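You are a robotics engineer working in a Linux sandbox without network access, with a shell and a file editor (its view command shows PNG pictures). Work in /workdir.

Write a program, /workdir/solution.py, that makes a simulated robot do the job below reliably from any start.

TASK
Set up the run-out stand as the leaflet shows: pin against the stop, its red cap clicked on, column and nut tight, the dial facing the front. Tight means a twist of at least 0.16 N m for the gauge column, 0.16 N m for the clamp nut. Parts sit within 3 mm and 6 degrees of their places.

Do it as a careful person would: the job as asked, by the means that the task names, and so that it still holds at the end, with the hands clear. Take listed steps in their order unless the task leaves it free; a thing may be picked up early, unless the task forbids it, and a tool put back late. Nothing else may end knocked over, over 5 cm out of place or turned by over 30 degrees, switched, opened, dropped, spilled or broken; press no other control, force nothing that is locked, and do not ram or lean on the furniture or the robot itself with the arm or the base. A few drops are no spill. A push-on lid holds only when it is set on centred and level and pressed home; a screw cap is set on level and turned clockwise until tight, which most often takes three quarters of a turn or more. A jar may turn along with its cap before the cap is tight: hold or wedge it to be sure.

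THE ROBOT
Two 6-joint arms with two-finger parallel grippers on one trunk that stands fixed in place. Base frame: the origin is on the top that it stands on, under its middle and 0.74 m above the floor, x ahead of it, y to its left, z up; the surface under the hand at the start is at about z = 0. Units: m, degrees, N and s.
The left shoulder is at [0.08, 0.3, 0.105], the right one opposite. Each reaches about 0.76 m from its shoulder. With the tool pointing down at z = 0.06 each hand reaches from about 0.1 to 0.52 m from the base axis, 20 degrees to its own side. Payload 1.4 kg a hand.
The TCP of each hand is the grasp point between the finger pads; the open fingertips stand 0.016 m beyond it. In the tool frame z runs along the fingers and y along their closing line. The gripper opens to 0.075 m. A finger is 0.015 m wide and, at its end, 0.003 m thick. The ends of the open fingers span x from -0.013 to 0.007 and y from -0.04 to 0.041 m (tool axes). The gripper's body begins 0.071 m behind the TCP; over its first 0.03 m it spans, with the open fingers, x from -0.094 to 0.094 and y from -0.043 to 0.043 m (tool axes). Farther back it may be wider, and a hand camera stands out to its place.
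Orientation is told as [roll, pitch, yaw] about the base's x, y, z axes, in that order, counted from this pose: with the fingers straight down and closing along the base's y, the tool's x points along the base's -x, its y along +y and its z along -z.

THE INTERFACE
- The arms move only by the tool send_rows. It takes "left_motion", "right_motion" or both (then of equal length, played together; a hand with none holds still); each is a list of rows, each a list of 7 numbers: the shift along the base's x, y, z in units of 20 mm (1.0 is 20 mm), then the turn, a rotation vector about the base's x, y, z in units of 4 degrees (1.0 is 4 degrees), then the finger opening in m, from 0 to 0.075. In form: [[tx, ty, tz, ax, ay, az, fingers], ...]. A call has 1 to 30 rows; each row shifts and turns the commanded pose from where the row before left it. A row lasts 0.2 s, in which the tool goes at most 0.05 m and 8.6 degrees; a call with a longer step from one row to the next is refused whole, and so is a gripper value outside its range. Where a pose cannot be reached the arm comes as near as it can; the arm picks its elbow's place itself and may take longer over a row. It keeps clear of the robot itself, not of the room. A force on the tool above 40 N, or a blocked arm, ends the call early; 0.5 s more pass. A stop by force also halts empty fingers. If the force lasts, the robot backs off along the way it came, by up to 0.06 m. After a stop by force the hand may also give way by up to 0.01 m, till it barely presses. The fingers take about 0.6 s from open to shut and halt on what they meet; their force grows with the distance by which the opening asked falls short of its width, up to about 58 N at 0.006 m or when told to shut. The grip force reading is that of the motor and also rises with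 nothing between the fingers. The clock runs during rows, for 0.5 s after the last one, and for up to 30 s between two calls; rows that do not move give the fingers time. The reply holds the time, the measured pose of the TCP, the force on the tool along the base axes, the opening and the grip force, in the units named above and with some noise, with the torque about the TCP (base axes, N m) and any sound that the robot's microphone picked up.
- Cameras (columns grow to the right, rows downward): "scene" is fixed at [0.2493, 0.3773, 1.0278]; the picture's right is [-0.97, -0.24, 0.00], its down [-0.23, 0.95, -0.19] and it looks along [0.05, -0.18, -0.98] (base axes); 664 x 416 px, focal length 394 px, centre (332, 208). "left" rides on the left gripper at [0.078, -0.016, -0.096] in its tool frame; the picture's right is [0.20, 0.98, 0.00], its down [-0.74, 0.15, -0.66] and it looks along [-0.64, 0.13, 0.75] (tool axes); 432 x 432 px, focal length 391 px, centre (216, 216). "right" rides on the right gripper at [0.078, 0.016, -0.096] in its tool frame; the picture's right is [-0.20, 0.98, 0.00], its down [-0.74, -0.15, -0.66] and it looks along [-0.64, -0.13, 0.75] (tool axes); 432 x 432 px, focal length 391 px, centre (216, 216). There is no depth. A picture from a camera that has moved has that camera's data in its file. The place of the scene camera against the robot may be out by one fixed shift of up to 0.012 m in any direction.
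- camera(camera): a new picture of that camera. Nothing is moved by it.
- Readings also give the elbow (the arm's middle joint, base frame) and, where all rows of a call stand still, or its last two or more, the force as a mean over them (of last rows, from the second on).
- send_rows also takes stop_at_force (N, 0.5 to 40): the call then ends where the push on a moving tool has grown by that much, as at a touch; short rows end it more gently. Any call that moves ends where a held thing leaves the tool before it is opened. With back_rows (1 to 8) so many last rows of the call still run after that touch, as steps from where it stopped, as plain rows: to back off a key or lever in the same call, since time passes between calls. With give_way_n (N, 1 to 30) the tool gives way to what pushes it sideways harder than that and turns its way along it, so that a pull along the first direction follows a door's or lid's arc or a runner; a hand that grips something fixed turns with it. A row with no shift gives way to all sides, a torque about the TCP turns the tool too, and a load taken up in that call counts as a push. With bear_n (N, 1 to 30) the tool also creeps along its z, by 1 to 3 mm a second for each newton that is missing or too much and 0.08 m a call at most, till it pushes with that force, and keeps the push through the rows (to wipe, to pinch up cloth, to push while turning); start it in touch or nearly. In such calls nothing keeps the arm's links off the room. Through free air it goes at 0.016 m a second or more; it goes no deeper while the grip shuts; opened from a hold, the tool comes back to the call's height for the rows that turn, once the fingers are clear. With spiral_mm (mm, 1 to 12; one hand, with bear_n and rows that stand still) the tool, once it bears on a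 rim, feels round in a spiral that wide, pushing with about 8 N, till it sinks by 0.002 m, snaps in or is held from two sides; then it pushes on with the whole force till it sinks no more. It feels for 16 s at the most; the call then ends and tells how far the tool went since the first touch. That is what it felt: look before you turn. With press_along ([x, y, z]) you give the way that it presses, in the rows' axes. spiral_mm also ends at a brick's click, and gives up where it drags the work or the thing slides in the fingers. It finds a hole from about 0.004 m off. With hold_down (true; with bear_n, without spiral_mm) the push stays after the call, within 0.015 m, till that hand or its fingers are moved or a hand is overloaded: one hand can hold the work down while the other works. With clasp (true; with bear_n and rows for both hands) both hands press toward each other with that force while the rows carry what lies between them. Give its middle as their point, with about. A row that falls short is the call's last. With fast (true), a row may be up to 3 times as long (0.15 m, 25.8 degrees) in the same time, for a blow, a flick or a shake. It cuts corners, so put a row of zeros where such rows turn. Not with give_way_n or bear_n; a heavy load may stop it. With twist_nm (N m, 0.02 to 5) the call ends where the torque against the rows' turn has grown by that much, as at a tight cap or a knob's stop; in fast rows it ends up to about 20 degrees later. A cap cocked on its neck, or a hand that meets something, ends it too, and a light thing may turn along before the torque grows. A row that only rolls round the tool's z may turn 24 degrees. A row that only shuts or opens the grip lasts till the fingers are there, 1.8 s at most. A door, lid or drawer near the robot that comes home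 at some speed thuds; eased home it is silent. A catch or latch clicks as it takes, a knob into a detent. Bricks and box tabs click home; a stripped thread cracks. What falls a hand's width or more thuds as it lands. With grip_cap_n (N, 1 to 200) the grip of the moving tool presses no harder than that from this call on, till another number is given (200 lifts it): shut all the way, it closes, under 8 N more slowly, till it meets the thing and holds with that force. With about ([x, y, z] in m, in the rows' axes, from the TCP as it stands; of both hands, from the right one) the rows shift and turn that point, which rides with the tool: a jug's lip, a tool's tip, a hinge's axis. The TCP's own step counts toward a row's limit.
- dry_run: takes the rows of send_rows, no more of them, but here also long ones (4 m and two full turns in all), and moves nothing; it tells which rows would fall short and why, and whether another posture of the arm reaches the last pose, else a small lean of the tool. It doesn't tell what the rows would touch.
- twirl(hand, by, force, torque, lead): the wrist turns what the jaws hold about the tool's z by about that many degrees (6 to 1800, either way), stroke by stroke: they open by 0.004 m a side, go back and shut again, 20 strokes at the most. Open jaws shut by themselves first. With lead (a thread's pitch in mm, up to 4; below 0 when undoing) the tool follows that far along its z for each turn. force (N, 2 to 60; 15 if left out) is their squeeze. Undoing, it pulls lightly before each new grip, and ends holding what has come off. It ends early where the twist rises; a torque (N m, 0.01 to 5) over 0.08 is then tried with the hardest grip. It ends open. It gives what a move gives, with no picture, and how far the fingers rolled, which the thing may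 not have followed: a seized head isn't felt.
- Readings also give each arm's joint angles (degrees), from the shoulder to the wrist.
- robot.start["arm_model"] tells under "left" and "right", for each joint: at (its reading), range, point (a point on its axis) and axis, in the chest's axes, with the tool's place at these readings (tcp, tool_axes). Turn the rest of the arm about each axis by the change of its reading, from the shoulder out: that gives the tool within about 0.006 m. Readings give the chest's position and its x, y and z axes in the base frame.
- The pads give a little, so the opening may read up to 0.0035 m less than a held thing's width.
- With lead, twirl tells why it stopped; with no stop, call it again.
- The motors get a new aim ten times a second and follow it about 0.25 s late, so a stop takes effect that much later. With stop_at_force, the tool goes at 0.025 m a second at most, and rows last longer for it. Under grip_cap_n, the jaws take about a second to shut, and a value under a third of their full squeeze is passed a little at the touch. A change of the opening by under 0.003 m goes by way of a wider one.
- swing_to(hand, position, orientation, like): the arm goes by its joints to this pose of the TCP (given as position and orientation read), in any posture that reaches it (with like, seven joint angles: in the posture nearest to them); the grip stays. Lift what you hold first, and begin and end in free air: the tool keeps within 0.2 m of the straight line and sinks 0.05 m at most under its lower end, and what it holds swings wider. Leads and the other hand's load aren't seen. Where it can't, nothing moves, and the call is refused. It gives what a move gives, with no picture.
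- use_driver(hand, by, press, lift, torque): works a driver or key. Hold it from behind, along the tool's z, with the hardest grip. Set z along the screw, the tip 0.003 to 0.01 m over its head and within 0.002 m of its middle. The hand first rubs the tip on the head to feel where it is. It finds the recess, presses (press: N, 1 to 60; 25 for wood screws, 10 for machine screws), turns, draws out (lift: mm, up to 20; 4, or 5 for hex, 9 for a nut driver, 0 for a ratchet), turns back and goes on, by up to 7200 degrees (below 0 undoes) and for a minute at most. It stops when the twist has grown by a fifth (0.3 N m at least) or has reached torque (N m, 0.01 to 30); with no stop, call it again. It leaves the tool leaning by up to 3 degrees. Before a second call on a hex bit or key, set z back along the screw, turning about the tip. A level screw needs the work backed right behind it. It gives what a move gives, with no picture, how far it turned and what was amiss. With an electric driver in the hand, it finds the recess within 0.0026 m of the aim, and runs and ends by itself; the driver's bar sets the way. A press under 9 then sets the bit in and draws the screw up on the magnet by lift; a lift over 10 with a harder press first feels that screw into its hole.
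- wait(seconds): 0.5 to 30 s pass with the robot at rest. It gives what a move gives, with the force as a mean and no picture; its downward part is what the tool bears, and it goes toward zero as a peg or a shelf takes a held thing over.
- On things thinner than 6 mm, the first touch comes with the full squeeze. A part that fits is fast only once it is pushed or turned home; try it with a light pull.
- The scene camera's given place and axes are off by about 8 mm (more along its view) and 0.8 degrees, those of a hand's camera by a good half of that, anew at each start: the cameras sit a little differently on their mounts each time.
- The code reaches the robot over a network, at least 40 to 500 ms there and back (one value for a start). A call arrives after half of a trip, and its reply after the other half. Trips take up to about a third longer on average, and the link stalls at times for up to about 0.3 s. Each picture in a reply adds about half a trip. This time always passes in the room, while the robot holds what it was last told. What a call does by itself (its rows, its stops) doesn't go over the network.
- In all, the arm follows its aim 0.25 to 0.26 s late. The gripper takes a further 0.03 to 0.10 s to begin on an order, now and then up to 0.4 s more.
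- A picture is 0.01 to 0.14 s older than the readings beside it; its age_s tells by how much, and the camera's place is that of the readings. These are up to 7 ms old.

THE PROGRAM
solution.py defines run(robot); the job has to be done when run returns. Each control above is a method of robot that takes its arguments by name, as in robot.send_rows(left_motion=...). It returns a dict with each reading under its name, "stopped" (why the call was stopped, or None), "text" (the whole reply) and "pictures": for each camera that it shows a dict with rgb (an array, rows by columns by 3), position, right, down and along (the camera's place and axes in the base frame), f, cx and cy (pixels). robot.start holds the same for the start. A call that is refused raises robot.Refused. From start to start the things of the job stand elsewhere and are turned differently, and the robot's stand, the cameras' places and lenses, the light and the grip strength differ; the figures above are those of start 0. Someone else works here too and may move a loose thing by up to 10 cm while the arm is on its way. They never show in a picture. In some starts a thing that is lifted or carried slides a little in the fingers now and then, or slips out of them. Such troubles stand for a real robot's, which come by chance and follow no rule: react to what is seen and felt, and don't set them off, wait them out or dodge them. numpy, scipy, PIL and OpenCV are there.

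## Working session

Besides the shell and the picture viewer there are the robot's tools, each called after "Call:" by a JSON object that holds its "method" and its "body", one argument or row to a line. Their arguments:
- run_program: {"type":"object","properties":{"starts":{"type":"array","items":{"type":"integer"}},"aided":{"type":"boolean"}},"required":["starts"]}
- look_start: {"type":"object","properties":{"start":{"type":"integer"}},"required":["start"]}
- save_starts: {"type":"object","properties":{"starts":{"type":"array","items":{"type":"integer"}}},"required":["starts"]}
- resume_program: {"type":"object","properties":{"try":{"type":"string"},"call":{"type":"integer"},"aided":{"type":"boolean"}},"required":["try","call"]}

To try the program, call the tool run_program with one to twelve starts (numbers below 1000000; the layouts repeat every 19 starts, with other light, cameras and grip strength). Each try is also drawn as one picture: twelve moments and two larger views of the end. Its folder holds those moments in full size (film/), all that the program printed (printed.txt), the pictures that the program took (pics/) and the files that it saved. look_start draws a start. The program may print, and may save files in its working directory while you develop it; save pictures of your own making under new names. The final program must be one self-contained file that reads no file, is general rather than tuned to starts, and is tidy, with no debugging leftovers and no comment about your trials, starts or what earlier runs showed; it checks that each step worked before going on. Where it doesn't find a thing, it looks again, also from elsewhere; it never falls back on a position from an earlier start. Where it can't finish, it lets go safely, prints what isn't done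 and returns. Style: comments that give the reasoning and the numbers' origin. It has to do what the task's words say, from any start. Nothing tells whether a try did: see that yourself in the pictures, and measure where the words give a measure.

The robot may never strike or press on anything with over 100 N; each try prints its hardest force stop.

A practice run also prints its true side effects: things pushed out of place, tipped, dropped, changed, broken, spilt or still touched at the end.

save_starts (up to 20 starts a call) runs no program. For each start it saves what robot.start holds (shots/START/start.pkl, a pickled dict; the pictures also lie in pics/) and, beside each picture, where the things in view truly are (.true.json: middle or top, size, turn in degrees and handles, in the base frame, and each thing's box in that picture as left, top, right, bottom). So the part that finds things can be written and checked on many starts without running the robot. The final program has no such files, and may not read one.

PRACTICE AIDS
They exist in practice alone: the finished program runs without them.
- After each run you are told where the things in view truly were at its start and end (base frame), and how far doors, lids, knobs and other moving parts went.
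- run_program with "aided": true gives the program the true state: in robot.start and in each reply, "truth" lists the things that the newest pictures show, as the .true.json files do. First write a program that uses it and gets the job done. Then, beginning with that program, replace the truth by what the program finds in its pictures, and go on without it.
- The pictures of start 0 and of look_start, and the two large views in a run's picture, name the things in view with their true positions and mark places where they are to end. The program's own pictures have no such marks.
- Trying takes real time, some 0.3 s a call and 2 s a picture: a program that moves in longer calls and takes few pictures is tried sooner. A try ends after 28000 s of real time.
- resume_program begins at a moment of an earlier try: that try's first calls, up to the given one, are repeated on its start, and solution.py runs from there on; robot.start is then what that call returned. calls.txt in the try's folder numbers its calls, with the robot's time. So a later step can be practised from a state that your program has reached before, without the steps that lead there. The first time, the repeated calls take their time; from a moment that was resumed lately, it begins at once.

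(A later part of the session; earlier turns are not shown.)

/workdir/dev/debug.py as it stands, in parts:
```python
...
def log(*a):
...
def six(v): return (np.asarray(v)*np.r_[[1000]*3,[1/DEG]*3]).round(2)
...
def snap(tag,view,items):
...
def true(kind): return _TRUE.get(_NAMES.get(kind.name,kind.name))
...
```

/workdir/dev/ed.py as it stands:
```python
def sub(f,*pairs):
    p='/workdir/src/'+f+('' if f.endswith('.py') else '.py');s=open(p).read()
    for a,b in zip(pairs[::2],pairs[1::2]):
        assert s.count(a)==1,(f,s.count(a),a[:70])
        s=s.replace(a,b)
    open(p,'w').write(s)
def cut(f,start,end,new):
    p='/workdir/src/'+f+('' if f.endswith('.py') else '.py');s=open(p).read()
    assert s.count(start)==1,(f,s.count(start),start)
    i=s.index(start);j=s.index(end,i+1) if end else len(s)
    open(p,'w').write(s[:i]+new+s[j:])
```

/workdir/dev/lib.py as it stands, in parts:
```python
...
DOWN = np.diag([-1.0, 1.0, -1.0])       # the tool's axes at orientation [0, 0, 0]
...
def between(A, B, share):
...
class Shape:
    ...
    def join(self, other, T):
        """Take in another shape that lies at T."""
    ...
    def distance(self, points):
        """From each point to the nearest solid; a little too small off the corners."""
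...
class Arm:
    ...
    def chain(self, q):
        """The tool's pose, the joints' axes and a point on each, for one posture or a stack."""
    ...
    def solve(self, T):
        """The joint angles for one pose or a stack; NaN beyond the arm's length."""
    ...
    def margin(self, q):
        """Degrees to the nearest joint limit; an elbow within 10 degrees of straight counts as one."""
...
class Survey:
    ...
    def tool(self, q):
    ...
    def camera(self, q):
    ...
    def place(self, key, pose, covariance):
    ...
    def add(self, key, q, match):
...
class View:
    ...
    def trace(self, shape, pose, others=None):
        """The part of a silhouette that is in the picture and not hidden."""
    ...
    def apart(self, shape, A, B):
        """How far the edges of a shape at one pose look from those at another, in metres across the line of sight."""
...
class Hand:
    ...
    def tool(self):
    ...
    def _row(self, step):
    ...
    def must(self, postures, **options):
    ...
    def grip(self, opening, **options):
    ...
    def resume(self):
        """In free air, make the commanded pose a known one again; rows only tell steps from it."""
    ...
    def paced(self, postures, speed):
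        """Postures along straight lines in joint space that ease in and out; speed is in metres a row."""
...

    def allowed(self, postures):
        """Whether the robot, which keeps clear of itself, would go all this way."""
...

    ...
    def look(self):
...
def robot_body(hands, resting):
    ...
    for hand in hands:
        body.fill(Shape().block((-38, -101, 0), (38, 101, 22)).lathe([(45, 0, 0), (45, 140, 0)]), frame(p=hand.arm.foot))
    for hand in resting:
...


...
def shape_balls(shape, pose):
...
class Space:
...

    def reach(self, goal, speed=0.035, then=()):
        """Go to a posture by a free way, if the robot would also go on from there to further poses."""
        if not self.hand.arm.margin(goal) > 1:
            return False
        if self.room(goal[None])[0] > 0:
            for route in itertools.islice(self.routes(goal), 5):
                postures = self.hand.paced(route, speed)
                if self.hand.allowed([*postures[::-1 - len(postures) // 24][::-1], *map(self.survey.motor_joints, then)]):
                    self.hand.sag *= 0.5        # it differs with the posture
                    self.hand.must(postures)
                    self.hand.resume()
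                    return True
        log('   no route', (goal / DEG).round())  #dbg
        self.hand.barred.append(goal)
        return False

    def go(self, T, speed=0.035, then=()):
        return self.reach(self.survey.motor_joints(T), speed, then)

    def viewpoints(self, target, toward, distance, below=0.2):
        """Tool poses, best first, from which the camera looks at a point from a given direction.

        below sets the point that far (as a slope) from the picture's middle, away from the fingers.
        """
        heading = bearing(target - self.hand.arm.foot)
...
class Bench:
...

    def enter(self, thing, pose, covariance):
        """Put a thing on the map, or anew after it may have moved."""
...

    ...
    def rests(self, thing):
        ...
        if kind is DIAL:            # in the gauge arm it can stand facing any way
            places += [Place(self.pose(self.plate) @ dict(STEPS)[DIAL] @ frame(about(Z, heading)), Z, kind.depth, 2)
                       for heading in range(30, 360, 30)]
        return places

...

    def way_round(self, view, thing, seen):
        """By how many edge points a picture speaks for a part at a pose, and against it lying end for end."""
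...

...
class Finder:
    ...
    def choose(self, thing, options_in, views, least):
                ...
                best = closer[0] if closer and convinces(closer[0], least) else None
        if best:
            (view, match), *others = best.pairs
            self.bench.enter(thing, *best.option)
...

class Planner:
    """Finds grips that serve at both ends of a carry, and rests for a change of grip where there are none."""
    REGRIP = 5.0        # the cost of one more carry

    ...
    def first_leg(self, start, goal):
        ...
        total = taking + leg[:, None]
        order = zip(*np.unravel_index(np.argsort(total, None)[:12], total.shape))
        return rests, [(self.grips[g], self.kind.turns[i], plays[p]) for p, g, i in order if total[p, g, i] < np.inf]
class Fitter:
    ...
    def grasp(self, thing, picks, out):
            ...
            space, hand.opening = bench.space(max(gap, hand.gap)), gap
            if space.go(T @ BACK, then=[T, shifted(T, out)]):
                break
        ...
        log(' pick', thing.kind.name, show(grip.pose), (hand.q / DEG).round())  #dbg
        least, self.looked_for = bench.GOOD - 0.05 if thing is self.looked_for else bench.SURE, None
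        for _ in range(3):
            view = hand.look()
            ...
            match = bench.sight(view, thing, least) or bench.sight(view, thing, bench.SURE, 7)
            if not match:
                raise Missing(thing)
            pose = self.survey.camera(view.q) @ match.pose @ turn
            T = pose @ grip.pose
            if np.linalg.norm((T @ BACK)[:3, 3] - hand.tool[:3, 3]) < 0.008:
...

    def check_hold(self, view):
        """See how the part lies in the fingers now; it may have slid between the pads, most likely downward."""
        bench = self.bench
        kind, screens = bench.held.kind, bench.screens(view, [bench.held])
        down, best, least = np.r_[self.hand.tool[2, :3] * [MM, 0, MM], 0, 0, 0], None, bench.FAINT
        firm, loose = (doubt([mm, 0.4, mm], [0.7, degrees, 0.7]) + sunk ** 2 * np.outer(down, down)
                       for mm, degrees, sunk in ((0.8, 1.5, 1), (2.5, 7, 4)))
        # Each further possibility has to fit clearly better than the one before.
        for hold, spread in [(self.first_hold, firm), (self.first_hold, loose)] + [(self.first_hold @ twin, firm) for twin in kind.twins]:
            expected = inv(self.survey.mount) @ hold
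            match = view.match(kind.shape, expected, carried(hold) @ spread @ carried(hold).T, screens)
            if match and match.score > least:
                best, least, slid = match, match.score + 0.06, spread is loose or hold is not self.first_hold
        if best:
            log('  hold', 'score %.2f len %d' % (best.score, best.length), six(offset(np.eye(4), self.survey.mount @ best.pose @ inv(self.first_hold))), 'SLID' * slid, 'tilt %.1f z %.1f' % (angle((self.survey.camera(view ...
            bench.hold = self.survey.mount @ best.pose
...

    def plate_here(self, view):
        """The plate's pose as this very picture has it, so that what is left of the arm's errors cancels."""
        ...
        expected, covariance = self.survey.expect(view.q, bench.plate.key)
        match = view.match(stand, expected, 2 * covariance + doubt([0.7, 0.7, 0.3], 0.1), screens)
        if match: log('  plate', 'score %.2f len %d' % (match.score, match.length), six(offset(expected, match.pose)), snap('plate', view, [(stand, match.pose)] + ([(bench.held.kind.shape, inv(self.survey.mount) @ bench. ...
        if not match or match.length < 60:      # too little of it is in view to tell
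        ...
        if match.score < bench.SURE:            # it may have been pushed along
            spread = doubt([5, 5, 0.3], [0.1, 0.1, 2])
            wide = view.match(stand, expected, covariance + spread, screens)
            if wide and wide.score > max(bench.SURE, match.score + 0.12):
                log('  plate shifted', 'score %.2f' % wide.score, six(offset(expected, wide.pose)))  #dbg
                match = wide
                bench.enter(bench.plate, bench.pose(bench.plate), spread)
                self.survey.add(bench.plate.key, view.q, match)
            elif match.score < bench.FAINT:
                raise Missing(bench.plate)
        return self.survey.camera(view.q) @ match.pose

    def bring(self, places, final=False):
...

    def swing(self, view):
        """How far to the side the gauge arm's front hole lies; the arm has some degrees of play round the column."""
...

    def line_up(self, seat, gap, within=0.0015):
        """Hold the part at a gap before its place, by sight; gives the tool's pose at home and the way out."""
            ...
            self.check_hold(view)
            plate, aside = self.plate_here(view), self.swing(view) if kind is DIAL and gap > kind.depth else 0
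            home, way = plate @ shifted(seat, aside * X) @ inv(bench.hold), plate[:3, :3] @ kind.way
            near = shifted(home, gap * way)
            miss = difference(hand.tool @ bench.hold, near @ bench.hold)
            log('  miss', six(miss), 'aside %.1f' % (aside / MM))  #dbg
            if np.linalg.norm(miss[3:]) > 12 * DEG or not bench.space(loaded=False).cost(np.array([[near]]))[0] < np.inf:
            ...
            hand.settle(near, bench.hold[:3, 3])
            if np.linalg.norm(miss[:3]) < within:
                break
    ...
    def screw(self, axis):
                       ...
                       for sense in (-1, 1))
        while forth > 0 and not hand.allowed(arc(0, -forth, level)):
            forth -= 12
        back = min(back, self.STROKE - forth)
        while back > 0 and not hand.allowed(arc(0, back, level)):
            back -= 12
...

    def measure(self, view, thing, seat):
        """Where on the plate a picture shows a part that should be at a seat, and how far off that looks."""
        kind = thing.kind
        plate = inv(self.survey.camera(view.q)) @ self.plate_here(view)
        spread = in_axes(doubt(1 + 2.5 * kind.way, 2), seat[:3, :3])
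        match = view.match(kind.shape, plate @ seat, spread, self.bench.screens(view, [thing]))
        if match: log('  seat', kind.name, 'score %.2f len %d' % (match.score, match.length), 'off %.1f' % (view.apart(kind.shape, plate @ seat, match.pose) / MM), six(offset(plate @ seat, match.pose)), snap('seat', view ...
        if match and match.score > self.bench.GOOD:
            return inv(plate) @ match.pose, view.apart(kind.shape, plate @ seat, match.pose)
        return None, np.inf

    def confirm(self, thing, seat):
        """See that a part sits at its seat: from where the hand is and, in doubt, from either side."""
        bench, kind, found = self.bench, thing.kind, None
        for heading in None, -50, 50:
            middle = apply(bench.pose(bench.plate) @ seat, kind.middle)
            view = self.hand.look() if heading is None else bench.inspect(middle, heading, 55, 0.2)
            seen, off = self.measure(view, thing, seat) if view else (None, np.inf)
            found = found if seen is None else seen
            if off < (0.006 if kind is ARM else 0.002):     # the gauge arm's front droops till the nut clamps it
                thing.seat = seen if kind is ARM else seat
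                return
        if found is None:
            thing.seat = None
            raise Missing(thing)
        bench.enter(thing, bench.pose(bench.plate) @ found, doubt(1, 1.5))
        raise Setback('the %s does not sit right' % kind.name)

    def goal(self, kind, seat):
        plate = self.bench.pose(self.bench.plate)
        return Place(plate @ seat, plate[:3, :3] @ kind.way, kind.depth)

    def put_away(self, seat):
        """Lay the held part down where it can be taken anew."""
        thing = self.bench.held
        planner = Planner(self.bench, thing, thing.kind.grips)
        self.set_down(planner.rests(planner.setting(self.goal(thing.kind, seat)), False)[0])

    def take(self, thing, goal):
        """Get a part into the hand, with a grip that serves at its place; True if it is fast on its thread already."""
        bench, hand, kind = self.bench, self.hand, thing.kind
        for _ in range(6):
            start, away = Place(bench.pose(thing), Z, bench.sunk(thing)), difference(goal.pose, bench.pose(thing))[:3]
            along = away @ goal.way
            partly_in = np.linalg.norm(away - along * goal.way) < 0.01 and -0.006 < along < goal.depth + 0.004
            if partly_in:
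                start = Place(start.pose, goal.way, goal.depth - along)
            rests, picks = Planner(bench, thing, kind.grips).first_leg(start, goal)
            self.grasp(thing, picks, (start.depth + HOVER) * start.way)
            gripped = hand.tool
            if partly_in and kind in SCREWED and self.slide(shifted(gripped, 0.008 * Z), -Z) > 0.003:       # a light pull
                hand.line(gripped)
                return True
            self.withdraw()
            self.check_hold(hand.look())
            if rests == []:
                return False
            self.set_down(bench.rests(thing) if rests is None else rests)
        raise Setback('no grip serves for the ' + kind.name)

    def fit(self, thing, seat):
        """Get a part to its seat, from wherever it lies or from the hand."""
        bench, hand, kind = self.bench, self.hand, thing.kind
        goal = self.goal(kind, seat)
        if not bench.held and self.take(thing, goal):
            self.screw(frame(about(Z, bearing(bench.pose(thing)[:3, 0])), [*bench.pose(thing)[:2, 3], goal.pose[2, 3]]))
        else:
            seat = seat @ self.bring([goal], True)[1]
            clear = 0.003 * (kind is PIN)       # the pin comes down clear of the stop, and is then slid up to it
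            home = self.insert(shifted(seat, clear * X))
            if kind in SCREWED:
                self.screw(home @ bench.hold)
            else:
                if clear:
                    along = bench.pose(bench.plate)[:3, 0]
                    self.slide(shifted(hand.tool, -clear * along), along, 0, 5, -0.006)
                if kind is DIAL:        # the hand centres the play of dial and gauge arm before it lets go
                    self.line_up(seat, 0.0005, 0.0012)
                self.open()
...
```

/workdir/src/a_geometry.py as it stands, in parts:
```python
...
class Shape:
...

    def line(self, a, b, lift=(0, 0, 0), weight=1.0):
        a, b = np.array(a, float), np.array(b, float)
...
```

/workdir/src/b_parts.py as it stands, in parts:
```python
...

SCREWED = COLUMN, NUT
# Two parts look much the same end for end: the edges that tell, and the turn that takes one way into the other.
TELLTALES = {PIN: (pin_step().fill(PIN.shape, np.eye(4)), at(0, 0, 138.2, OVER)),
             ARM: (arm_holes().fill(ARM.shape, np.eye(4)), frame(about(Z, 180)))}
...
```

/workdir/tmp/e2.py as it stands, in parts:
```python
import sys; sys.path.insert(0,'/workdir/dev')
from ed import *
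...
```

```bash
cd /workdir && cat dev/lg.sh; ls runs | tail; for s in 2 6 8 10; do echo "== $s"; W=170 dev/lg.sh 022_start$s 'STEP 8' 2000 'zzzz' | grep "miss \|STEP \|insert dial\|seat gauge arm\|seat dial\|END" | tail -n 18 | cut -c1-200; done
```

```text
#!/bin/bash
# lg.sh RUN from-regex [n] [exclude-regex]
f=$(ls /workdir/runs/$1/log.txt)
awk -v p="$2" '$0~p{f=1} f' $f | grep -v "${4:-zzzz}" | head -${3:-40} | sed 's/  */ /g; s/\[ /[/g; s/ \]/]/g' | cut -c1-${W:-150}
021_start6
022_start0
022_start10
022_start11
022_start2
022_start3
022_start6
022_start7
022_start8
023_start11
== 2
[1714] miss [0.33 1.37 0.06 -0.25 -0.4 0.12] aside 1.0
[1735] insert dial gauge 0 short -1.8 False
[1737] miss [1.56 -0.18 1.3 -0.96 -1.75 -0.66] aside 0.0
[1743] miss [1.27 0.1 0.63 -0.19 -0.06 0.5] aside 0.0
[1751] miss [1.07 -0.16 0.3 -0.13 0.12 0.36] aside 0.0
[1763] seat dial gauge score 0.85 len 185 off 3.2 [0.1 0.11 -1.75 3.06 1.22 -1.58] 199
[1767] seat dial gauge score 0.83 len 173 off 2.4 [-0.5 0.86 -0.65 2.18 0.47 -1.65] 201
[1771] seat dial gauge score 0.81 len 170 off 3.0 [-0.29 -0.09 -0.22 2.23 0.72 -1.05] 203
[1772] STEP 10 dial gauge the dial gauge does not sit right t=1298
[1790] seat gauge arm score 0.79 len 99 off 1.8 [0.56 -0.05 -0.75 1.81 1.08 0.1] 209
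[1790] miss [2.13 -1.74 -8.77 -0.92 -0.22 -0.19] aside 0.9
[1797] seat gauge arm score 0.82 len 94 off 1.6 [0.64 0.03 -0.8 1.66 1.04 -0.24] 213
[1797] miss [0.23 0.93 -0.4 -0.11 0.17 0.25] aside 0.8
[1813] insert dial gauge 0 short -1.1 False
[1815] miss [0.09 -0.15 0.72 0.72 0.11 0.35] aside 0.0
[1827] seat dial gauge score 0.88 len 190 off 1.9 [-1.43 -0.2 -0.07 -0.1 -0.36 0.05] 217
[1834] seat dial gauge score 0.82 len 178 off 0.8 [0.75 -0.81 -0.36 -0.52 -0.76 0.08] 229
[1842] END [] t=1370 vee 1.1, vee 0.5, stop 1.1, pin 1.0, cap 1.2, column 1.8, sleeve 1.0, rod 0.9, arm 1.2/-1/2, nut 1.4, dial 1.6/1/0
== 6
[2212] STEP 10 dial gauge the base plate is not where it was t=1600
[2332] seat gauge arm score 0.54 len 108 off 7.0 [-2.25 0.28 3.28 2.24 -0.52 -6.66] 261
[2332] miss [10.9 6.23 -9.65 -1.78 -3.4 -0.38] aside -7.1
[2341] seat gauge arm score 0.45 len 121 off 5.3 [-2.8 -0.04 0.43 0.54 0.42 -3.86] 265
[2341] miss [-2. -3.88 0.67 0.58 -0.1 0.12] aside -5.4
[2347] seat gauge arm score 0.81 len 119 off 5.7 [-1.6 -0.16 -0.12 2.38 0.54 -6.57] 269
[2347] miss [3.45 0.59 0.14 -0.35 0.63 -0.65] aside -6.1
[2356] seat gauge arm score 0.48 len 113 off 6.0 [-2.55 -0.16 -0.49 1.33 -2.23 -4.57] 273
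[2356] miss [-2.07 -3.08 0.09 1.18 -0.34 1.5] aside -6.4
[2365] seat gauge arm score 0.65 len 116 off 6.2 [-1.9 0.04 0.6 1.29 0.38 -6.74] 277
[2365] miss [2.79 2.16 -0.55 -0.83 0.22 -0.33] aside -6.5
[2388] insert dial gauge 0 short -0.6 False
[2390] miss [-7.19 -6.47 0. 0.7 0.33 -0.96] aside 0.0
[2406] miss [-1.16 -4.97 -0.27 -3.52 0.96 0.3] aside 0.0
[2421] miss [0.86 0.77 -0.25 2.07 -0.38 -0.87] aside 0.0
[2439] seat dial gauge score 0.82 len 193 off 0.6 [0.58 -0.22 0.14 -0.68 -0.77 0.29] 285
[2451] seat dial gauge score 0.81 len 197 off 0.7 [0.83 -0.61 -0.56 -1.23 -0.36 0.27] 297
[2462] END [] t=1792 vee 1.3, vee 0.6, stop 1.6, pin 1.0, cap 1.7, column 1.3, sleeve 0.9, rod 1.0, arm 1.0/1/2, nut 0.7, dial 1.2/0/1
== 8
[2257] seat gauge arm score 0.62 len 33 off 1.2 [0.02 0.2 -1.02 1.9 -0.62 -0.86] 328
[2257] miss [4.16 1.62 -10.55 2.09 -0.54 2.6] aside -0.8
[2265] seat gauge arm score 0.72 len 35 off 6.4 [0.32 0.03 -3.25 3.19 -0.05 3.82] 332
[2265] miss [-6.5 -0.61 0.44 -1.23 -1.29 -0.79] aside 3.0
[2271] seat gauge arm score 0.77 len 51 off 6.5 [0.31 0.46 -3.35 3.55 -0.13 3.49] 336
[2271] miss [2.1 -0.24 0.01 0.27 -0.16 0.01] aside 2.7
[2279] seat gauge arm score 0.76 len 45 off 7.0 [0.31 0.26 -3.7 3.76 0.25 3.54] 340
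[2279] miss [-2.34 -2.25 -0.54 -0.97 2.31 -0.78] aside 2.9
[2286] seat gauge arm score 0.77 len 52 off 6.5 [0.38 0.21 -3.49 2.58 -0.5 4.54] 344
[2286] miss [-1.05 0.38 -0.49 0.14 -0.68 0.36] aside 3.4
[2309] insert dial gauge 0 short -2.0 False
[2311] miss [2.71 0.99 0.78 0.62 -0.02 -2.18] aside 0.0
[2318] miss [1.57 0.37 1.85 -0.57 -0.14 0.1] aside 0.0
[2321] miss [-1.75 -1.29 0.12 -0.27 2.4 3.15] aside 0.0
[2328] miss [-1.8 -1.69 -0.28 -1.06 1.32 -2.33] aside 0.0
[2335] miss [-0.22 -0.88 -0.79 -0.47 -0.26 0.3] aside 0.0
[2345] seat dial gauge score 0.58 len 147 off 1.4 [-0.02 0.27 -1.57 0.93 -1.81 -1.99] 356
[2348] END [] t=1655 vee 0.6, vee 0.7, stop 0.8, pin 0.2, cap 0.4, column 1.2, sleeve 0.7, rod 0.4, arm 2.0/3/2, nut 0.4, dial 4.0/1/1
== 10
[1666] miss [0.57 0.25 0.24 0.23 -0.01 0.01] aside 0.0
[1683] miss [0.71 -0.46 -4.5 -0.05 0.32 -0.07] aside 0.0
[1688] miss [0.05 0.13 -0.17 0.07 0.24 0.07] aside 0.0
[1708] seat gauge arm score 0.81 len 229 off 1.7 [-0.08 -0.05 -0.76 3.17 -1.1 -0.5] 161
[1708] STEP 9 clamp nut t=1061
[1724] miss [-1.34 -1.02 -7.13 -1.39 0.64 0.84] aside 0.0
[1729] miss [0.44 -0.28 -0.94 2.32 -1.08 -0.16] aside 0.0
[1962] STEP 10 dial gauge t=1300
[1984] seat gauge arm score 0.79 len 126 off 1.9 [0.92 0.18 -0.23 2.71 -2.61 1.13] 176
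[1984] miss [4.58 -2.07 -7.8 0.68 -0.97 -0.39] aside 1.0
[1993] seat gauge arm score 0.82 len 126 off 1.7 [0.61 0.03 -0.22 2.3 -2.22 0.94] 180
[1993] miss [0.41 0.39 -0.44 0.29 0.39 0.01] aside 0.7
[2024] insert dial gauge 0 short 1.3 False
[2026] miss [-0.83 1.25 -2.08 -0.57 0.19 0.27] aside 0.0
[2037] miss [0.44 -0.13 0.19 0.16 -0.1 -0.24] aside 0.0
[2046] seat dial gauge score 0.82 len 197 off 0.5 [-0.57 -0. 0.15 0.51 0.11 -0.83] 186
[2054] seat dial gauge score 0.84 len 181 off 0.6 [-0.1 -0.02 -0.9 -0.15 0.62 -0.93] 198
[2058] END [] t=1381 vee 0.8, vee 1.0, stop 1.6, pin 1.0, cap 1.3, column 1.5, sleeve 0.8, rod 0.4, arm 0.8/0/2, nut 1.1, dial 1.0/-1/1
```

```bash
cd /workdir && cat > tmp/e3.py <<'EOF'
import sys; sys.path.insert(0,'/workdir/dev')
from ed import *
cut('h_fitter','    def check_hold(self, view):','        if best:\n            log(\'  hold\'','''    def check_hold(self, view):
        """See how the part lies in the fingers now; it may have slid between the pads, most likely downward."""
        bench, hold, best, least = self.bench, self.first_hold, None, self.bench.FAINT
        kind, screens, expected = bench.held.kind, bench.screens(view, [bench.held]), inv(self.survey.mount) @ hold
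        down = carried(hold) @ np.r_[self.hand.tool[2, :3] * [MM, 0, MM], 0, 0, 0]
        roll = carried(at(0, 0, -DIAL_HUB))[:, 4] * DEG * (kind is DIAL)        # held by its rim, it turns like a wheel
        for slid, (mm, degrees, sunk) in enumerate([(1.2, 1, 1), (2.5, 7, 7)]):
            spread = carried(hold) @ doubt([mm, 0.4, mm], [0.7, degrees, 0.7]) @ carried(hold).T
            spread += np.outer(down, down) * sunk ** 2 + np.outer(roll, roll) * degrees ** 2
            match = view.match(kind.shape, expected, spread, screens)
            if match and match.score > least:
                best, least = match, match.score + 0.06     # a slide has to fit clearly better than none
                bench.hold = self.survey.mount @ match.pose
                self.first_hold = bench.hold if slid else hold
''')
cut('h_fitter','        if best:\n            log(\'  hold\'','    def plate_here','''        if best: log('  hold', 'score %.2f len %d' % (best.score, best.length), six(offset(np.eye(4), bench.hold @ inv(hold))), 'SLID' * (hold is not self.first_hold), 'tilt %.1f z %.1f' % (angle((self.survey.camera(view.q) @ best.pose)[:3, 2], Z), apply(self.survey.camera(view.q) @ best.pose, kind.middle)[2] / MM), [(t[2], round(t[0][2] / MM)) for t in true(kind) or []], snap('hold', view, [(kind.shape, best.pose)]))  #dbg
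        if not best:
            log('  hold NOT SEEN', snap('hold', view, [(kind.shape, expected)]))  #dbg
            self.hand.grip(0)       # a new reading of the opening tells whether it is gone

''')
sub('h_fitter',
'''        least, self.looked_for = bench.GOOD - 0.05 if thing is self.looked_for else bench.SURE, None
''','''        just_found, self.looked_for = thing is self.looked_for, None
        least = bench.GOOD - 0.05 if just_found else bench.SURE
''',
'''            if not match:
                raise Missing(thing)
            pose = self.survey.camera(view.q) @ match.pose @ turn
''','''            if not match and not (just_found and bench.hidden(view, thing)):
                raise Missing(thing)
            pose = (self.survey.camera(view.q) @ match.pose if match else bench.pose(thing)) @ turn
''',
'then=[T, shifted(T, out)]','then=[shifted(T, out), T]',
'np.argsort(total, None)[:12]','np.argsort(total, None)[:40]',
'''        match = view.match(stand, expected, 2 * covariance + doubt([0.7, 0.7, 0.3], 0.1), screens)
''','''        spread = 2 * covariance + doubt([0.7, 0.7, 0.3], 0.1)
        match = view.match(stand, expected, spread, screens)
''',
'''            spread = doubt([5, 5, 0.3], [0.1, 0.1, 2])
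            wide = view.match(stand, expected, covariance + spread, screens)
''','''            pushed = doubt([5, 5, 0.3], [0.1, 0.1, 2])
            wide = view.match(stand, expected, covariance + pushed, screens)
''',
'''                match = wide
                bench.enter(bench.plate, bench.pose(bench.plate), spread)
                self.survey.add(bench.plate.key, view.q, match)
            elif match.score < bench.FAINT:
                raise Missing(bench.plate)
        return self.survey.camera(view.q) @ match.pose
''','''                bench.enter(bench.plate, bench.pose(bench.plate), pushed)
                self.survey.add(bench.plate.key, view.q, wide)
                return bench.pose(bench.plate)
            if match.score < bench.FAINT:
                raise Missing(bench.plate)
        # Neighbouring edge points err alike, so where they tell little, as of the tilt, the arm knows better.
        H, b = 0.05 * match.H, 0.05 * (match.b + match.H @ offset(expected, match.pose))
        log('   tempered', six(np.linalg.solve(H + np.linalg.inv(spread), b)))  #dbg
        return self.survey.camera(view.q) @ nudge(expected, np.linalg.solve(H + np.linalg.inv(spread), b))
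''')
cut('h_fitter','    def swing(self, view):','    def line_up','')
sub('h_fitter',
'''    def line_up(self, seat, gap, within=0.0015):''','''    def line_up(self, seat, gap):''',
'''            plate, aside = self.plate_here(view), self.swing(view) if kind is DIAL and gap > kind.depth else 0
            home, way = plate @ shifted(seat, aside * X) @ inv(bench.hold), plate[:3, :3] @ kind.way
''','''            plate = self.plate_here(view)
            home, way = plate @ seat @ inv(bench.hold), plate[:3, :3] @ kind.way
''',
", 'aside %.1f' % (aside / MM))  #dbg",")  #dbg",
'if np.linalg.norm(miss[:3]) < within:','if np.linalg.norm(miss[:3]) < 0.0015:')
cut('h_fitter','    def measure(self, view, thing, seat):','    def goal(self','''    def measure(self, view, thing, seat):
        """The match of a part that should be at a seat, with its pose on the plate, and how far off that looks."""
        kind = thing.kind
        plate = inv(self.survey.camera(view.q)) @ self.plate_here(view)
        match = view.match(kind.shape, plate @ seat, leeway(kind, seat), self.bench.screens(view, [thing]))
        if match: log('  seat', kind.name, 'score %.2f len %d' % (match.score, match.length), 'off %.1f' % (view.apart(kind.shape, plate @ seat, match.pose) / MM), six(offset(plate @ seat, match.pose)), snap('seat', view, [(kind.shape, match.pose)]))  #dbg
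        if match and match.score > self.bench.GOOD:
            return match._replace(pose=inv(plate) @ match.pose), view.apart(kind.shape, plate @ seat, match.pose)
        return None, np.inf

    def locate(self, thing, seat):
        """A part's pose on the plate from pictures of either side, or None if they do not show it.

        For a part without play it is enough that one picture shows it at its seat.
        """
        bench, kind = self.bench, thing.kind
        weight, pulls, firm = np.linalg.inv(leeway(kind, seat)), [], kind not in SWINGING
        for heading in [None] * firm + [-45, 45]:
            middle = apply(bench.pose(bench.plate) @ seat, kind.middle)
            view = self.hand.look() if heading is None else bench.inspect(middle, heading, 55, 0.19 + kind.radius)
            match, off = self.measure(view, thing, seat) if view else (None, np.inf)
            if firm and off < 0.002:
                return seat
            if match:
                soften = np.linalg.inv(np.eye(6) + match.H @ doubt(0.5, 0.4))      # the plate is only seen so well
                weight = weight + soften @ match.H
                pulls.append(soften @ (match.b + match.H @ offset(seat, match.pose)))
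        if pulls: log('  located', kind.name, len(pulls), six(np.linalg.solve(weight, sum(pulls))), judge_one(bench, kind))  #dbg
        return nudge(seat, np.linalg.solve(weight, sum(pulls))) if pulls else None

    def confirm(self, thing, seat):
        """See that a part sits at its seat, with a margin to the 3 mm and 6 degrees that are allowed."""
        bench, kind, seen = self.bench, thing.kind, self.locate(thing, seat)
        if seen is None:
            thing.seat = None
            raise Missing(thing)
        shift, swing = np.linalg.norm((seen - seat)[:3] @ [*kind.middle, 1]), np.linalg.norm(offset(seat, seen)[3:])
        if kind is ARM and shift < 0.006:       # its play is centred later, with the dial
            thing.seat = seen
        elif shift < 0.002 and swing < 4 * DEG:
            thing.seat = seat
        else:
            bench.enter(thing, bench.pose(bench.plate) @ seen, doubt(1, 1.5))
            raise Setback('the %s does not sit right' % kind.name)

    def centre(self, move):
        """Move the dial, and the gauge arm with it, by what they are off their seats, and let go."""
        bench, arm = self.bench, self.bench.gauge_arm()
        self.hand.settle(move @ self.hand.tool, bench.hold[:3, 3])
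        arm.seat = at(0, STUD, 0, about(Z, -np.arcsin(bench.swing() / MM / (STUD - PIN_LINE)) / DEG)) @ at(0, -STUD) @ arm.seat
        self.open()

''')
cut('h_fitter','    def take(self, thing, goal):',None,'''    def take(self, thing, goal):
        """Get a part into the hand, with a grip that serves at its place; False if it was finished where it sat."""
        bench, hand, kind = self.bench, self.hand, thing.kind
        for _ in range(6):
            start, away = Place(bench.pose(thing), Z, bench.sunk(thing)), difference(goal.pose, bench.pose(thing))[:3]
            along = away @ goal.way
            partly_in = np.linalg.norm(away - along * goal.way) < 0.012 and -0.006 < along < goal.depth + 0.004
            if partly_in:
                start = Place(start.pose, goal.way, goal.depth - along)
            rests, picks = Planner(bench, thing, kind.grips).first_leg(start, goal)
            self.grasp(thing, picks, (start.depth + HOVER) * start.way)
            gripped = hand.tool
            if partly_in and kind in SCREWED and self.slide(shifted(gripped, 0.008 * Z), -Z) > 0.003:       # a light pull
                hand.line(gripped)
                self.screw(frame(about(Z, bearing(bench.pose(thing)[:3, 0])), [*bench.pose(thing)[:2, 3], goal.pose[2, 3]]))
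                return False
            if partly_in and kind is DIAL and along < 0.003 and alike(kind, start.pose, goal.pose, 0.022):
                self.centre(goal.pose @ inv(start.pose))
                return False
            self.withdraw()
            self.check_hold(hand.look())
            if rests == []:
                return True
            self.set_down(bench.rests(thing) if rests is None else rests)
        raise Setback('no grip serves for the ' + kind.name)

    def fit(self, thing, seat):
        """Get a part to its seat, from wherever it lies or from the hand."""
        bench, hand, kind = self.bench, self.hand, thing.kind
        if kind is DIAL and not bench.held:     # the nut has dragged the gauge arm round
            arm = bench.gauge_arm()
            seen = self.locate(arm, arm.seat)
            arm.seat = arm.seat if seen is None else seen
        if bench.held or self.take(thing, self.goal(kind, seat)):
            # The pin comes down clear of the stop, the dial where the gauge arm's hole is; then they are moved across.
            aside = bench.swing() if kind is DIAL else 0.003 * (kind is PIN)
            seat = seat @ self.bring([self.goal(kind, shifted(seat, aside * X))], True)[1]
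            home, along = self.insert(shifted(seat, aside * X)), bench.pose(bench.plate)[:3, 0]
            if kind in SCREWED:
                self.screw(home @ bench.hold)
            elif kind is DIAL:
                self.centre(frame(p=-aside * along))
            else:
                if kind is PIN:
                    self.slide(shifted(hand.tool, -aside * along), along, 0, 5, -0.006)
                self.open()
        self.withdraw()
        self.confirm(thing, seat)
''')
sub('h_fitter','''class Planner:
''','''def leeway(kind, seat):
    """The covariance of where a fitted part may be."""
    swing = carried(at(0, -STUD) @ seat)[:, 5] * 3 * DEG * (kind in SWINGING)
    return in_axes(doubt(1 + 2.5 * kind.way, 2), seat[:3, :3]) + np.outer(swing, swing)


class Planner:
''')
sub('b_parts','SCREWED = COLUMN, NUT\n','SCREWED = COLUMN, NUT\nSWINGING = ARM, DIAL        # even under a tight nut they have some degrees of play round the column\n')
sub('f_bench','''    def enter(self, thing''','''    def gauge_arm(self):
        return next(thing for thing in self.fitted() if thing.kind is ARM)

    def swing(self):
        """How far along the pin the gauge arm's front hole lies from its place."""
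        return apply(self.gauge_arm().seat, [0, -0.04, 0.008])[0]

    def enter(self, thing''',
'''            places += [Place(self.pose(self.plate) @ dict(STEPS)[DIAL] @ frame(about(Z, heading)), Z, kind.depth, 2)
                       for heading in range(30, 360, 30)]
''','''            hole = self.pose(self.plate) @ shifted(dict(STEPS)[DIAL], self.swing() * X)
            places += [Place(hole @ frame(about(Z, heading)), Z, kind.depth, 2) for heading in range(30, 360, 30)]
''',
'''    def way_round(self''','''    def hidden(self, view, thing):
        """Whether other things hide most of a thing in a picture."""
        seen = inv(self.survey.camera(view.q)) @ self.pose(thing)
        behind, alone = (view.trace(thing.kind.shape, seen, screens)[2].sum() for screens in (self.screens(view, [thing]), None))
        return behind < 0.6 * alone

    def way_round(self''')
cut('e_hand','    def allowed(self, postures):','    def line(self','''    def objection(self, postures):
        """What the robot, which keeps clear of itself, has against this way, if anything."""
        aims = self.arm.chain(np.array([q for q in postures if not np.isnan(q).any()]))[0]
        rows = [self._row(step) for step in map(difference, [self.aim, *aims], aims)]
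        try:
            text = self.robot.dry_run(**{self.side + '_motion': rows})['text']
        except self.robot.Refused as refusal:
            return str(refusal)
        return text if 'short' in text else ''

''')
cut('e_hand','    def reach(self, goal, speed','    def go(self','''    def reach(self, goal, speed=0.035, then=()):
        """Go to a posture by a free way, if the robot would also go on from there to further poses."""
        hand = self.hand
        if not hand.arm.margin(goal) > 1:
            return False
        # The dry run lets a pose pass that falls a few mm short at the arm's own foot, so it is asked for more.
        then = [*then, *(shifted(T, 0.008 * unit((hand.arm.foot - T[:3, 3]) * [1, 1, 0])) for T in then[-1:])]
        for route in itertools.islice(self.routes(goal), 5 * (self.room(goal[None])[0] > 0)):
            postures = hand.paced(route, speed)
            objection = hand.objection([*postures[::-1 - len(postures) // 24][::-1], *map(self.survey.motor_joints, then)])
            if not objection:
                hand.sag *= 0.5     # it differs with the posture
                hand.must(postures)
                hand.resume()
                return True
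            log('   objection', objection[:200].replace('\\n', ' '))  #dbg
            if 'no clear posture' in objection:     # it is the last pose, whatever the route
                break
        log('   no route', (goal / DEG).round())  #dbg
        hand.barred.append(goal)
        return False

''')
sub('e_hand','lathe([(45, 0, 0), (45, 140, 0)])','lathe([(40, 0, 0), (40, 140, 0)])')
sub('h_fitter','while forth > 0 and not hand.allowed(arc(0, -forth, level)):','while forth > 0 and hand.objection(arc(0, -forth, level)):',
'while back > 0 and not hand.allowed(arc(0, back, level)):','while back > 0 and hand.objection(arc(0, back, level)):')
EOF
python tmp/e3.py && grep -n "allowed" src/*.py dev/*.py; cat dev/debug.py | cut -c1-220; sed -n 135,142p src/a_geometry.py; grep -i "clear posture" -h runs/023_start11/log.txt | head -3 | cut -c1-400
```

```text
src/h_fitter.py:451:        """See that a part sits at its seat, with a margin to the 3 mm and 6 degrees that are allowed."""
dev/lib.py:969:    def allowed(self, postures):
dev/lib.py:1219:                if self.hand.allowed([*postures[::-1 - len(postures) // 24][::-1], *map(self.survey.motor_joints, then)]):
dev/lib.py:2193:        while forth > 0 and not hand.allowed(arc(0, -forth, level)):
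dev/lib.py:2196:        while back > 0 and not hand.allowed(arc(0, back, level)):
dev/x5.py:20:        ok=h.allowed(P[::-2][::-1]);log(a,round(az+a),'room',room,ok)
import pickle as _pickle, time as _time
import warnings; warnings.filterwarnings("ignore",message="Gimbal")
np.set_printoptions(precision=2,suppress=True,linewidth=200)
_LOG=[None,0,_time.time()]
def log(*a):
    if _LOG[0] is None: _LOG[0]=open('log.txt','w')
    print('[%4d]'%(_time.time()-_LOG[2]),*a,file=_LOG[0],flush=True)
def six(v): return (np.asarray(v)*np.r_[[1000]*3,[1/DEG]*3]).round(2)
def show(T): return '%s %s'%((T[:3,3]*1000).round(1),Rotation.from_matrix(T[:3,:3]).as_euler('xyz',degrees=True).round(1))
def draw(view,items,scale=2):
    im=cv2.resize(np.ascontiguousarray(view.rgb[:,:,::-1]),None,fx=scale,fy=scale,interpolation=cv2.INTER_CUBIC)
    for k,(shape,pose) in enumerate(items):
        P=view.trace(shape,pose)[0]
        for u in (view.pixels(apply(pose,P))+0.5)*scale-0.5:
            cv2.circle(im,(int(round(u[0]*4)),int(round(u[1]*4))),3,[(0,255,255),(255,0,255),(255,255,0),(0,0,255)][k%4],-1,cv2.LINE_AA,2)
    return im
def snap(tag,view,items):
    _LOG[1]+=1
    cv2.imwrite('d%03d_%s.jpg'%(_LOG[1],tag.replace(' ','_')),draw(view,items)[::-1,::-1][100:],[1,88])
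    return _LOG[1]
_TAP=[]
def tap(h,aim,n,options):
    extra={k:v for k,v in h.reply.items() if k not in h.robot.start and 'mean force' not in k and 'joints allow' not in k and k!='stops so far'}
    if extra: log('   KEYS',str(extra)[:400])
    _TAP.append(dict(side=h.side,t=h.reply['time'],aim=h.arm.solve(aim),q=h.q,n=n,opt=options,stopped=h.reply['stopped'],force=h.force,moment=h.reply[h.side+'_moment'],joints=h.reply[h.side+'_joint angles']))
    if len(_TAP)%10==0: _pickle.dump(_TAP,open('tap.pkl','wb'))
def dump(b,number,attempt):
    s=b.survey
    _pickle.dump(dict(side=b.hand.side,q=b.hand.q,errors=s.errors,mount=s.mount,spots=b.spots,barred=b.hand.barred,things=[(t.kind.name,b.pose(t),t.seat,t is b.held) for t in b.things]),open('state_%02d_%d.pkl'%(number,a
_TRUE={}
_NAMES={'test pin':'stepped test pin','red cap':'turning cap','base plate':'stand base','holder':'gauge holder'}
def note_truth(reply):
    L=reply.get('truth') or []
    L=L['things'] if isinstance(L,dict) else L
    for n in {t['name'] for t in L}: _TRUE[n]=[(t['centre'],t['yaw'],t['tilt']) for t in L if t['name']==n]
    return L
def true(kind): return _TRUE.get(_NAMES.get(kind.name,kind.name))
_VIEWS=[]
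def keep(b,thing,views,last,hints):
    s=b.survey
    _pickle.dump(dict(side=b.hand.side,start={k:v for k,v in b.hand.robot.start.items()},q=b.hand.q,errors=s.errors,mount=s.mount,kind=thing.kind.name,last=last,hints=hints,true=true(thing.kind),
      things=[(t.kind.name,b.pose(t),t.seat) for t in b.things if t is not thing],views=[(v.picture,v.q,v.gap) for v in views[:12]]),open('lost_%03d.pkl'%_LOG[1],'wb'))
def judge(job):
    for c in ('scene',job.bench.hand.side): note_truth(job.robot.camera(camera=c))
    if not true(PLATE): return ''
    c,yaw,_=true(PLATE)[0];P=frame(about(Z,yaw),[c[0],c[1],0]);out=[]
    for kind,seat in STEPS:
        want=apply(seat,kind.middle)
        for c,y,t in true(kind) or []:
            d=(apply(inv(P),np.array(c))-want)*1000
            if np.linalg.norm(d)<40: out.append('%s %.1f%s'%(kind.name.split()[0 if kind in(DIAL,VEE) else 1],np.linalg.norm(d),'/%d/%d'%((y-yaw+180)%360-180,t) if kind in(ARM,DIAL) else ''))
    return 't=%.0f '%job.bench.hand.reply['time']+', '.join(out)
def carried(T):
    """What a nudge of a frame does to a body that lies at T in it, in the body's axes."""
    R = T[:3, :3]
    return np.block([[R.T, (np.cross(np.eye(3), T[:3, 3]) @ R).T], [np.zeros((3, 3)), R.T]])


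# ---------------------------------------------------------------- shapes
grep: runs/023_start11/log.txt: No such file or directory
```

```bash
cd /workdir && grep -i "clear posture" -h runs/023_start11/printed.txt | head -2 | cut -c1-500; cat >> dev/debug.py <<'EOF'
def judge_one(bench,kind):
    if not true(PLATE): return ''
    c,yaw,_=true(PLATE)[0];P=frame(about(Z,yaw),[c[0],c[1],0]);out=[]
    for k,seat in STEPS:
        for c,y,t in (true(kind) or []) if k is kind else []:
            d=(apply(inv(P),np.array(c))-apply(seat,kind.middle))*1000
            if np.linalg.norm(d)<40: out.append('TRUE %s/%d/%d'%(d.round(1),(y-yaw+90)%180-90,t))
    return ' '.join(out)
EOF
python dev/build.py --lib; cat dev/t22.py; cd dev; python t22.py 022_start11 state_08_0 'gauge arm' | tail -20
```

```text
-0.027598808504491815 left hand would fall short: row 25, 26, 27, 28, 29, 30 (row 25: the arm would meet the robot's body; short by 0.008 m and 3.0 degrees; no clear posture reaches the last pose from here; it does with the tool turned by [-21.0, 21.0, 6.0] degrees about the base axes)
from st import *
run,name,kn=sys.argv[1:4]
b,D=state(run,name);th=[t for t in b.things if t.kind.name==kn and t.seat is None][0];k=th.kind
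print('limits',(b.hand.arm.limits/DEG).round().T, 'errors',b.survey.errors/DEG)
for t in b.things: print(t.kind.name,show(b.pose(t)), 'r=%.0f'%(1000*np.linalg.norm((b.pose(t)[:3,3]-b.hand.arm.foot)[:2])))
P=Planner(b,th,k.grips);pose=b.pose(th)
seat=[s for kk,s in STEPS if kk is k][0];goal=Fitter(b).goal(k,seat);setting=P.setting(goal)
c=P.access(Place(pose),PLAY).min(1);c0=P.access(Place(pose),PLAY,False).min(1)
for g,cc,cc0,st in zip(k.grips,c,c0,setting):
    T=pose@g.pose
    if T[2,2]>0.1 or abs(T[2,1])>0.75: continue
    q=b.survey.motor_joints(np.array([T,T@BACK]));m=b.hand.arm.margin(q)
    if m[0]>-8: print(show(g.pose),'%.1f %.1f set %.1f'%(cc,cc0,st),(q[0]/DEG).round(),m.round(),(P.space(g.width+PLAY).room(q)/MM).round())
[ 0.  24.  17.9] [-180.  -30.  -90.] inf inf set inf [-94.  26.  97.  85.  -6.   6.] [17.  7.] [-31. -35.]
[ 0.  22.7 18.5] [-180.  -20.  -90.] inf inf set inf [-94.  16. 104.  77.  -4.   8.] [25. 14.] [-27. -36.]
[ 0.  21.4 18.9] [-180.  -10.  -90.] inf inf set inf [-93.   6. 112.  70.  -3.   9.] [32. 21.] [-25. -19.]
[ 0. 20. 19.] [-180.    0.  -90.] inf inf set 1.3 [-91.  -4. 119.  62.  -1.  11.] [39. 28.] [-15. -15.]
[-0.  18.6 18.9] [-180.   10.  -90.] inf inf set 1.4 [-89. -15. 127.  56.   1.  12.] [34. 34.] [0. 5.]
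[-0.  17.3 18.5] [-180.   20.  -90.] inf inf set 1.8 [-87. -26. 135.  49.   4.  14.] [27. 33.] [-12. -20.]
[-0.  16.  17.9] [-180.   30.  -90.] inf inf set 2.2 [-84. -37. 142.  44.   8.  16.] [19. 26.] [-12. -43.]
[-0.  14.9 17.1] [180.  40. -90.] inf inf set 2.6 [-79. -50. 149.  40.  14.  18.] [12. 19.] [-18. -36.]
[ 0.  36.  17.9] [-180.  -30.  -90.] inf inf set inf [-95.  28.  94.  86.  -5.   6.] [16.  6.] [-33. -32.]
[ 0.  34.7 18.5] [-180.  -20.  -90.] inf inf set inf [-94.  18. 101.  78.  -4.   7.] [24. 14.] [-26. -38.]
[ 0.  33.4 18.9] [-180.  -10.  -90.] inf inf set inf [-93.   8. 109.  70.  -3.   9.] [32. 21.] [-35. -26.]
[ 0. 32. 19.] [-180.    0.  -90.] inf inf set 2.9 [-92.  -2. 117.  62.  -1.  10.] [40. 28.] [-24. -18.]
[-0.  30.6 18.9] [-180.   10.  -90.] inf inf set 3.0 [-90. -12. 125.  55.   1.  11.] [36. 35.] [-6.  2.]
[-0.  29.3 18.5] [-180.   20.  -90.] inf inf set 3.4 [-88. -23. 133.  48.   4.  13.] [28. 35.] [ -1. -10.]
[-0.  28.  17.9] [-180.   30.  -90.] inf inf set 3.8 [-85. -34. 141.  41.   8.  15.] [20. 26.] [ -2. -34.]
[-0.  26.9 17.1] [180.  40. -90.] inf inf set 4.2 [-81. -46. 149.  36.  13.  16.] [13. 19.] [ -9. -33.]
[  0.  -40.   17.9] [180. -30.  90.] inf inf set inf [-13. -59. 155.  81.  29. -91.] [6. 5.] [-32. -45.]
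[  0.  -38.7  18.5] [180. -20.  90.] inf inf set inf [ -40.  -62.  151.   79.   17. -120.] [-2.  9.] [-29. -44.]
[  0.  -29.   17.9] [180. -30.  90.] inf inf set inf [ -26.  -63.  155.   77.   28. -106.] [6. 8.] [-31. -45.]
[  0.  -18.   17.9] [180. -30.  90.] inf inf set inf [ -38.  -65.  156.   73.   26. -119.] [-1. 11.] [-27. -34.]
```

```bash
cd /workdir/dev && cat > t24.py <<'EOF'
from st import *
run,name,kn=sys.argv[1:4]
b,D=state(run,name);thing=[t for t in b.things if t.kind.name==kn and t.seat is None][0]
bench,hand,pose=b,b.hand,b.pose(thing)
print('foot',hand.arm.foot,'pose',show(pose))
for t in b.things:
    if t.seat is None: print(t.kind.name,show(b.pose(t)))
points, middle = shape_balls(thing.kind.shape, pose)[:, :3], apply(pose, thing.kind.balance)
floor, obstacles, options = max(0, points[:, 2].min()), bench.obstacles([thing]), []
points[:, 2] = np.maximum(points[:, 2], floor + 0.012)
around, beside = bench.space(0), bench.space(0, but=[thing])
along = bearing(max(pose[:3, :3].T, key=lambda axis: np.ptp(points[:, :2] @ axis[:2])))
for way in (about(Z, along + heading)[:, 0] for heading in range(0, 360, 30)):
    lengths = np.arange(0, 0.081, 0.01)
    room = np.array([obstacles.distance(points + length * way) for length in lengths])
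    free = np.cumprod(room.min(1) > min(room[0].min(), 0.003) - 0.001)
    worth = free * (np.minimum(room, 0.02).mean(1) / 0.002 - 20 * lengths + 20)
    behind = np.arange(0.1, 0, -0.002)
    touch = behind[(thing.kind.shape.distance(apply(inv(pose), middle - behind[:, None] * way)) < 0.001).argmax()]
    out=[]
    for roll, lean in itertools.product(range(-90, 91, 30), (0, 25)):
        R = about(Z, bearing(middle - hand.arm.foot)) @ about(Y, -lean) @ about(Z, roll) @ DOWN
        first = frame(R, [*(middle - (touch + 0.014) * way)[:2], floor + 0.006]) @ at(0, 0, -FINGER[0, 0])
        last = shifted(first, (0.008 + lengths[max(worth.argmax(),3)]) * way)
        out.append((around.cost(np.array([[first @ BACK, first @ at(0, 0, -20), first]]), 0.004)[0],beside.cost(np.array([[between(first, last, 0.5), last, last @ BACK]]), 0.004)[0]))
    print(round(bearing(way)),(room.min(1)*1e3).round(),worth.round(1),np.array(out).T.round(0).tolist())
EOF
python t24.py 022_start11 state_08_0 'gauge arm'; ls ../runs/022_start11 | head -30
```

```text
foot [0.06 0.3  0.  ] pose [ 70.2 132.4   0.1] [ -0.    0.3 167. ]
leaflet [496.8 -16.7  -0.2] [   0.1    0.3 -147. ]
base plate [291.5 203.4   0.8] [  -0.3   -0.2 -110.5]
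holder [517.6 377.8  -0.4] [ 0.3 -0.  35.4]
gauge arm [ 70.2 132.4   0.1] [ -0.    0.3 167. ]
clamp nut [179.4  59.5  -0. ] [-0.1 -0.   0. ]
dial gauge [568.5 413.8   5.8] [  -0.7    0.1 -132.5]
-103 [ 10.  20.  21.  12.   3.  -6. -15. -16. -16.] [29.6 29.8 29.6 29.2 28.5  0.   0.   0.   0. ] [[inf, inf, inf, inf, inf, inf, inf, inf, inf, inf, inf, inf, inf, inf], [0.0, inf, 0.0, inf, inf, inf, inf, inf, 1.0, inf, 0.0, 1.0, 0.0, inf]]
-73 [10. 20. 28. 22. 16. 14. 13. 12. 13.] [29.6 29.8 29.6 29.4 29.1 28.9 28.7 28.5 28.3] [[4.0, inf, 3.0, inf, inf, inf, inf, inf, inf, inf, inf, inf, inf, inf], [0.0, 0.0, inf, 0.0, inf, inf, inf, inf, 0.0, 1.0, 0.0, 0.0, 0.0, inf]]
-43 [10. 17. 24. 31. 36. 40. 39. 31. 23.] [29.6 29.7 29.6 29.4 29.2 29.  28.8 28.6 28.4] [[0.0, 0.0, 2.0, inf, inf, inf, inf, inf, 3.0, 1.0, 3.0, 2.0, 3.0, inf], [inf, 0.0, inf, 0.0, inf, inf, 3.0, inf, 0.0, 1.0, 0.0, 0.0, 0.0, 0.0]]
-13 [10. 13. 15. 17. 19. 22. 28. 23. 13.] [29.6 29.5 29.5 29.3 29.2 29.  28.8 28.6 28.1] [[0.0, 0.0, inf, inf, inf, inf, inf, inf, 3.0, 1.0, 3.0, 2.0, 3.0, 4.0], [4.0, 0.0, inf, 0.0, inf, inf, 4.0, inf, 0.0, 2.0, 0.0, 0.0, 0.0, 0.0]]
17 [10.  8.  5.  2.  8. 17. 22. 29. 34.] [29.6 29.2 28.8  0.   0.   0.   0.   0.   0. ] [[inf, 0.0, inf, inf, inf, inf, inf, inf, 3.0, 1.0, 3.0, 2.0, 3.0, inf], [inf, 0.0, inf, 0.0, inf, inf, inf, inf, 0.0, 2.0, 0.0, 0.0, 0.0, 0.0]]
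47 [ 10.   3.  -4. -10.  -3.  -1.   3.   8.  12.] [29.6 28.8  0.   0.   0.   0.   0.   0.   0. ] [[inf, 3.0, inf, 2.0, inf, inf, inf, inf, inf, inf, inf, inf, inf, inf], [inf, 0.0, inf, 0.0, inf, inf, inf, inf, 0.0, 1.0, 0.0, 0.0, 0.0, 0.0]]
77 [ 10.   1.  -9. -10. -10. -10. -10. -10. -10.] [29.6  0.   0.   0.   0.   0.   0.   0.   0. ] [[inf, 1.0, inf, inf, inf, inf, inf, inf, 0.0, 2.0, 0.0, 0.0, 0.0, inf], [inf, 0.0, inf, 0.0, inf, inf, inf, inf, 0.0, 1.0, 0.0, 0.0, 0.0, 0.0]]
107 [ 10.   1.  -9. -10. -10. -10. -10. -10. -10.] [29.6  0.   0.   0.   0.   0.   0.   0.   0. ] [[inf, inf, inf, inf, inf, inf, 2.0, inf, 4.0, inf, 4.0, inf, 4.0, inf], [inf, 0.0, inf, 0.0, inf, inf, 0.0, inf, 0.0, 1.0, 0.0, 0.0, 0.0, 0.0]]
137 [ 10.   4.  -3. -10. -10. -10. -10. -10. -10.] [29.6 28.9  0.   0.   0.   0.   0.   0.   0. ] [[inf, inf, inf, 2.0, 2.0, inf, 0.0, inf, 0.0, 1.0, 0.0, 0.0, 0.0, 0.0], [inf, 0.0, inf, 0.0, inf, inf, 0.0, inf, 0.0, 1.0, 0.0, 0.0, 0.0, 0.0]]
167 [10.  8.  6.  4.  2.  2.  2.  2.  3.] [29.6 29.2 28.8 28.5  0.   0.   0.   0.   0. ] [[4.0, inf, 4.0, 2.0, 0.0, inf, 0.0, inf, 0.0, inf, 0.0, 0.0, 0.0, 0.0], [2.0, 0.0, inf, 1.0, inf, inf, 0.0, inf, 0.0, 1.0, 0.0, 0.0, 0.0, 0.0]]
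-163 [10. 13. 16. 19. 16. 11.  7.  3. -1.] [29.6 29.6 29.5 29.4 29.1 28.5 28.1 27.6  0. ] [[4.0, inf, 4.0, 2.0, 0.0, inf, inf, inf, 0.0, inf, 0.0, 0.0, 0.0, 0.0], [inf, 0.0, inf, 0.0, inf, inf, 3.0, inf, 0.0, 1.0, 0.0, 0.0, 0.0, 0.0]]
-133 [ 10.  18.  20.  10.   2.  -6. -14. -16. -16.] [29.6 29.8 29.6 29.1 28.2  0.   0.   0.   0. ] [[inf, inf, inf, inf, 4.0, inf, inf, inf, 4.0, inf, 4.0, inf, 4.0, inf], [0.0, inf, inf, 0.0, inf, inf, inf, inf, 0.0, inf, 0.0, 0.0, 0.0, 0.0]]
calls.txt
d001_base_plate.jpg
d002_base_plate.jpg
d003_base_plate.jpg
d004_leaflet.jpg
d005_leaflet.jpg
d006_leaflet.jpg
d007_leaflet.jpg
d008_holder.jpg
d009_holder.jpg
d010_end_stop.jpg
d011_end_stop.jpg
d012_end_stop.jpg
d013_height_sleeve.jpg
d014_height_sleeve.jpg
d015_red_cap.jpg
d016_red_cap.jpg
d017_red_cap.jpg
d018_gauge_arm.jpg
d019_gauge_arm.jpg
d020_gauge_arm.jpg
d021_vee_block.jpg
d022_vee_block.jpg
d023_vee_block.jpg
d024_vee_block.jpg
d025_vee_block.jpg
d026_vee_block.jpg
d027_gauge_column.jpg
d028_gauge_column.jpg
d029_clamp_nut.jpg
```

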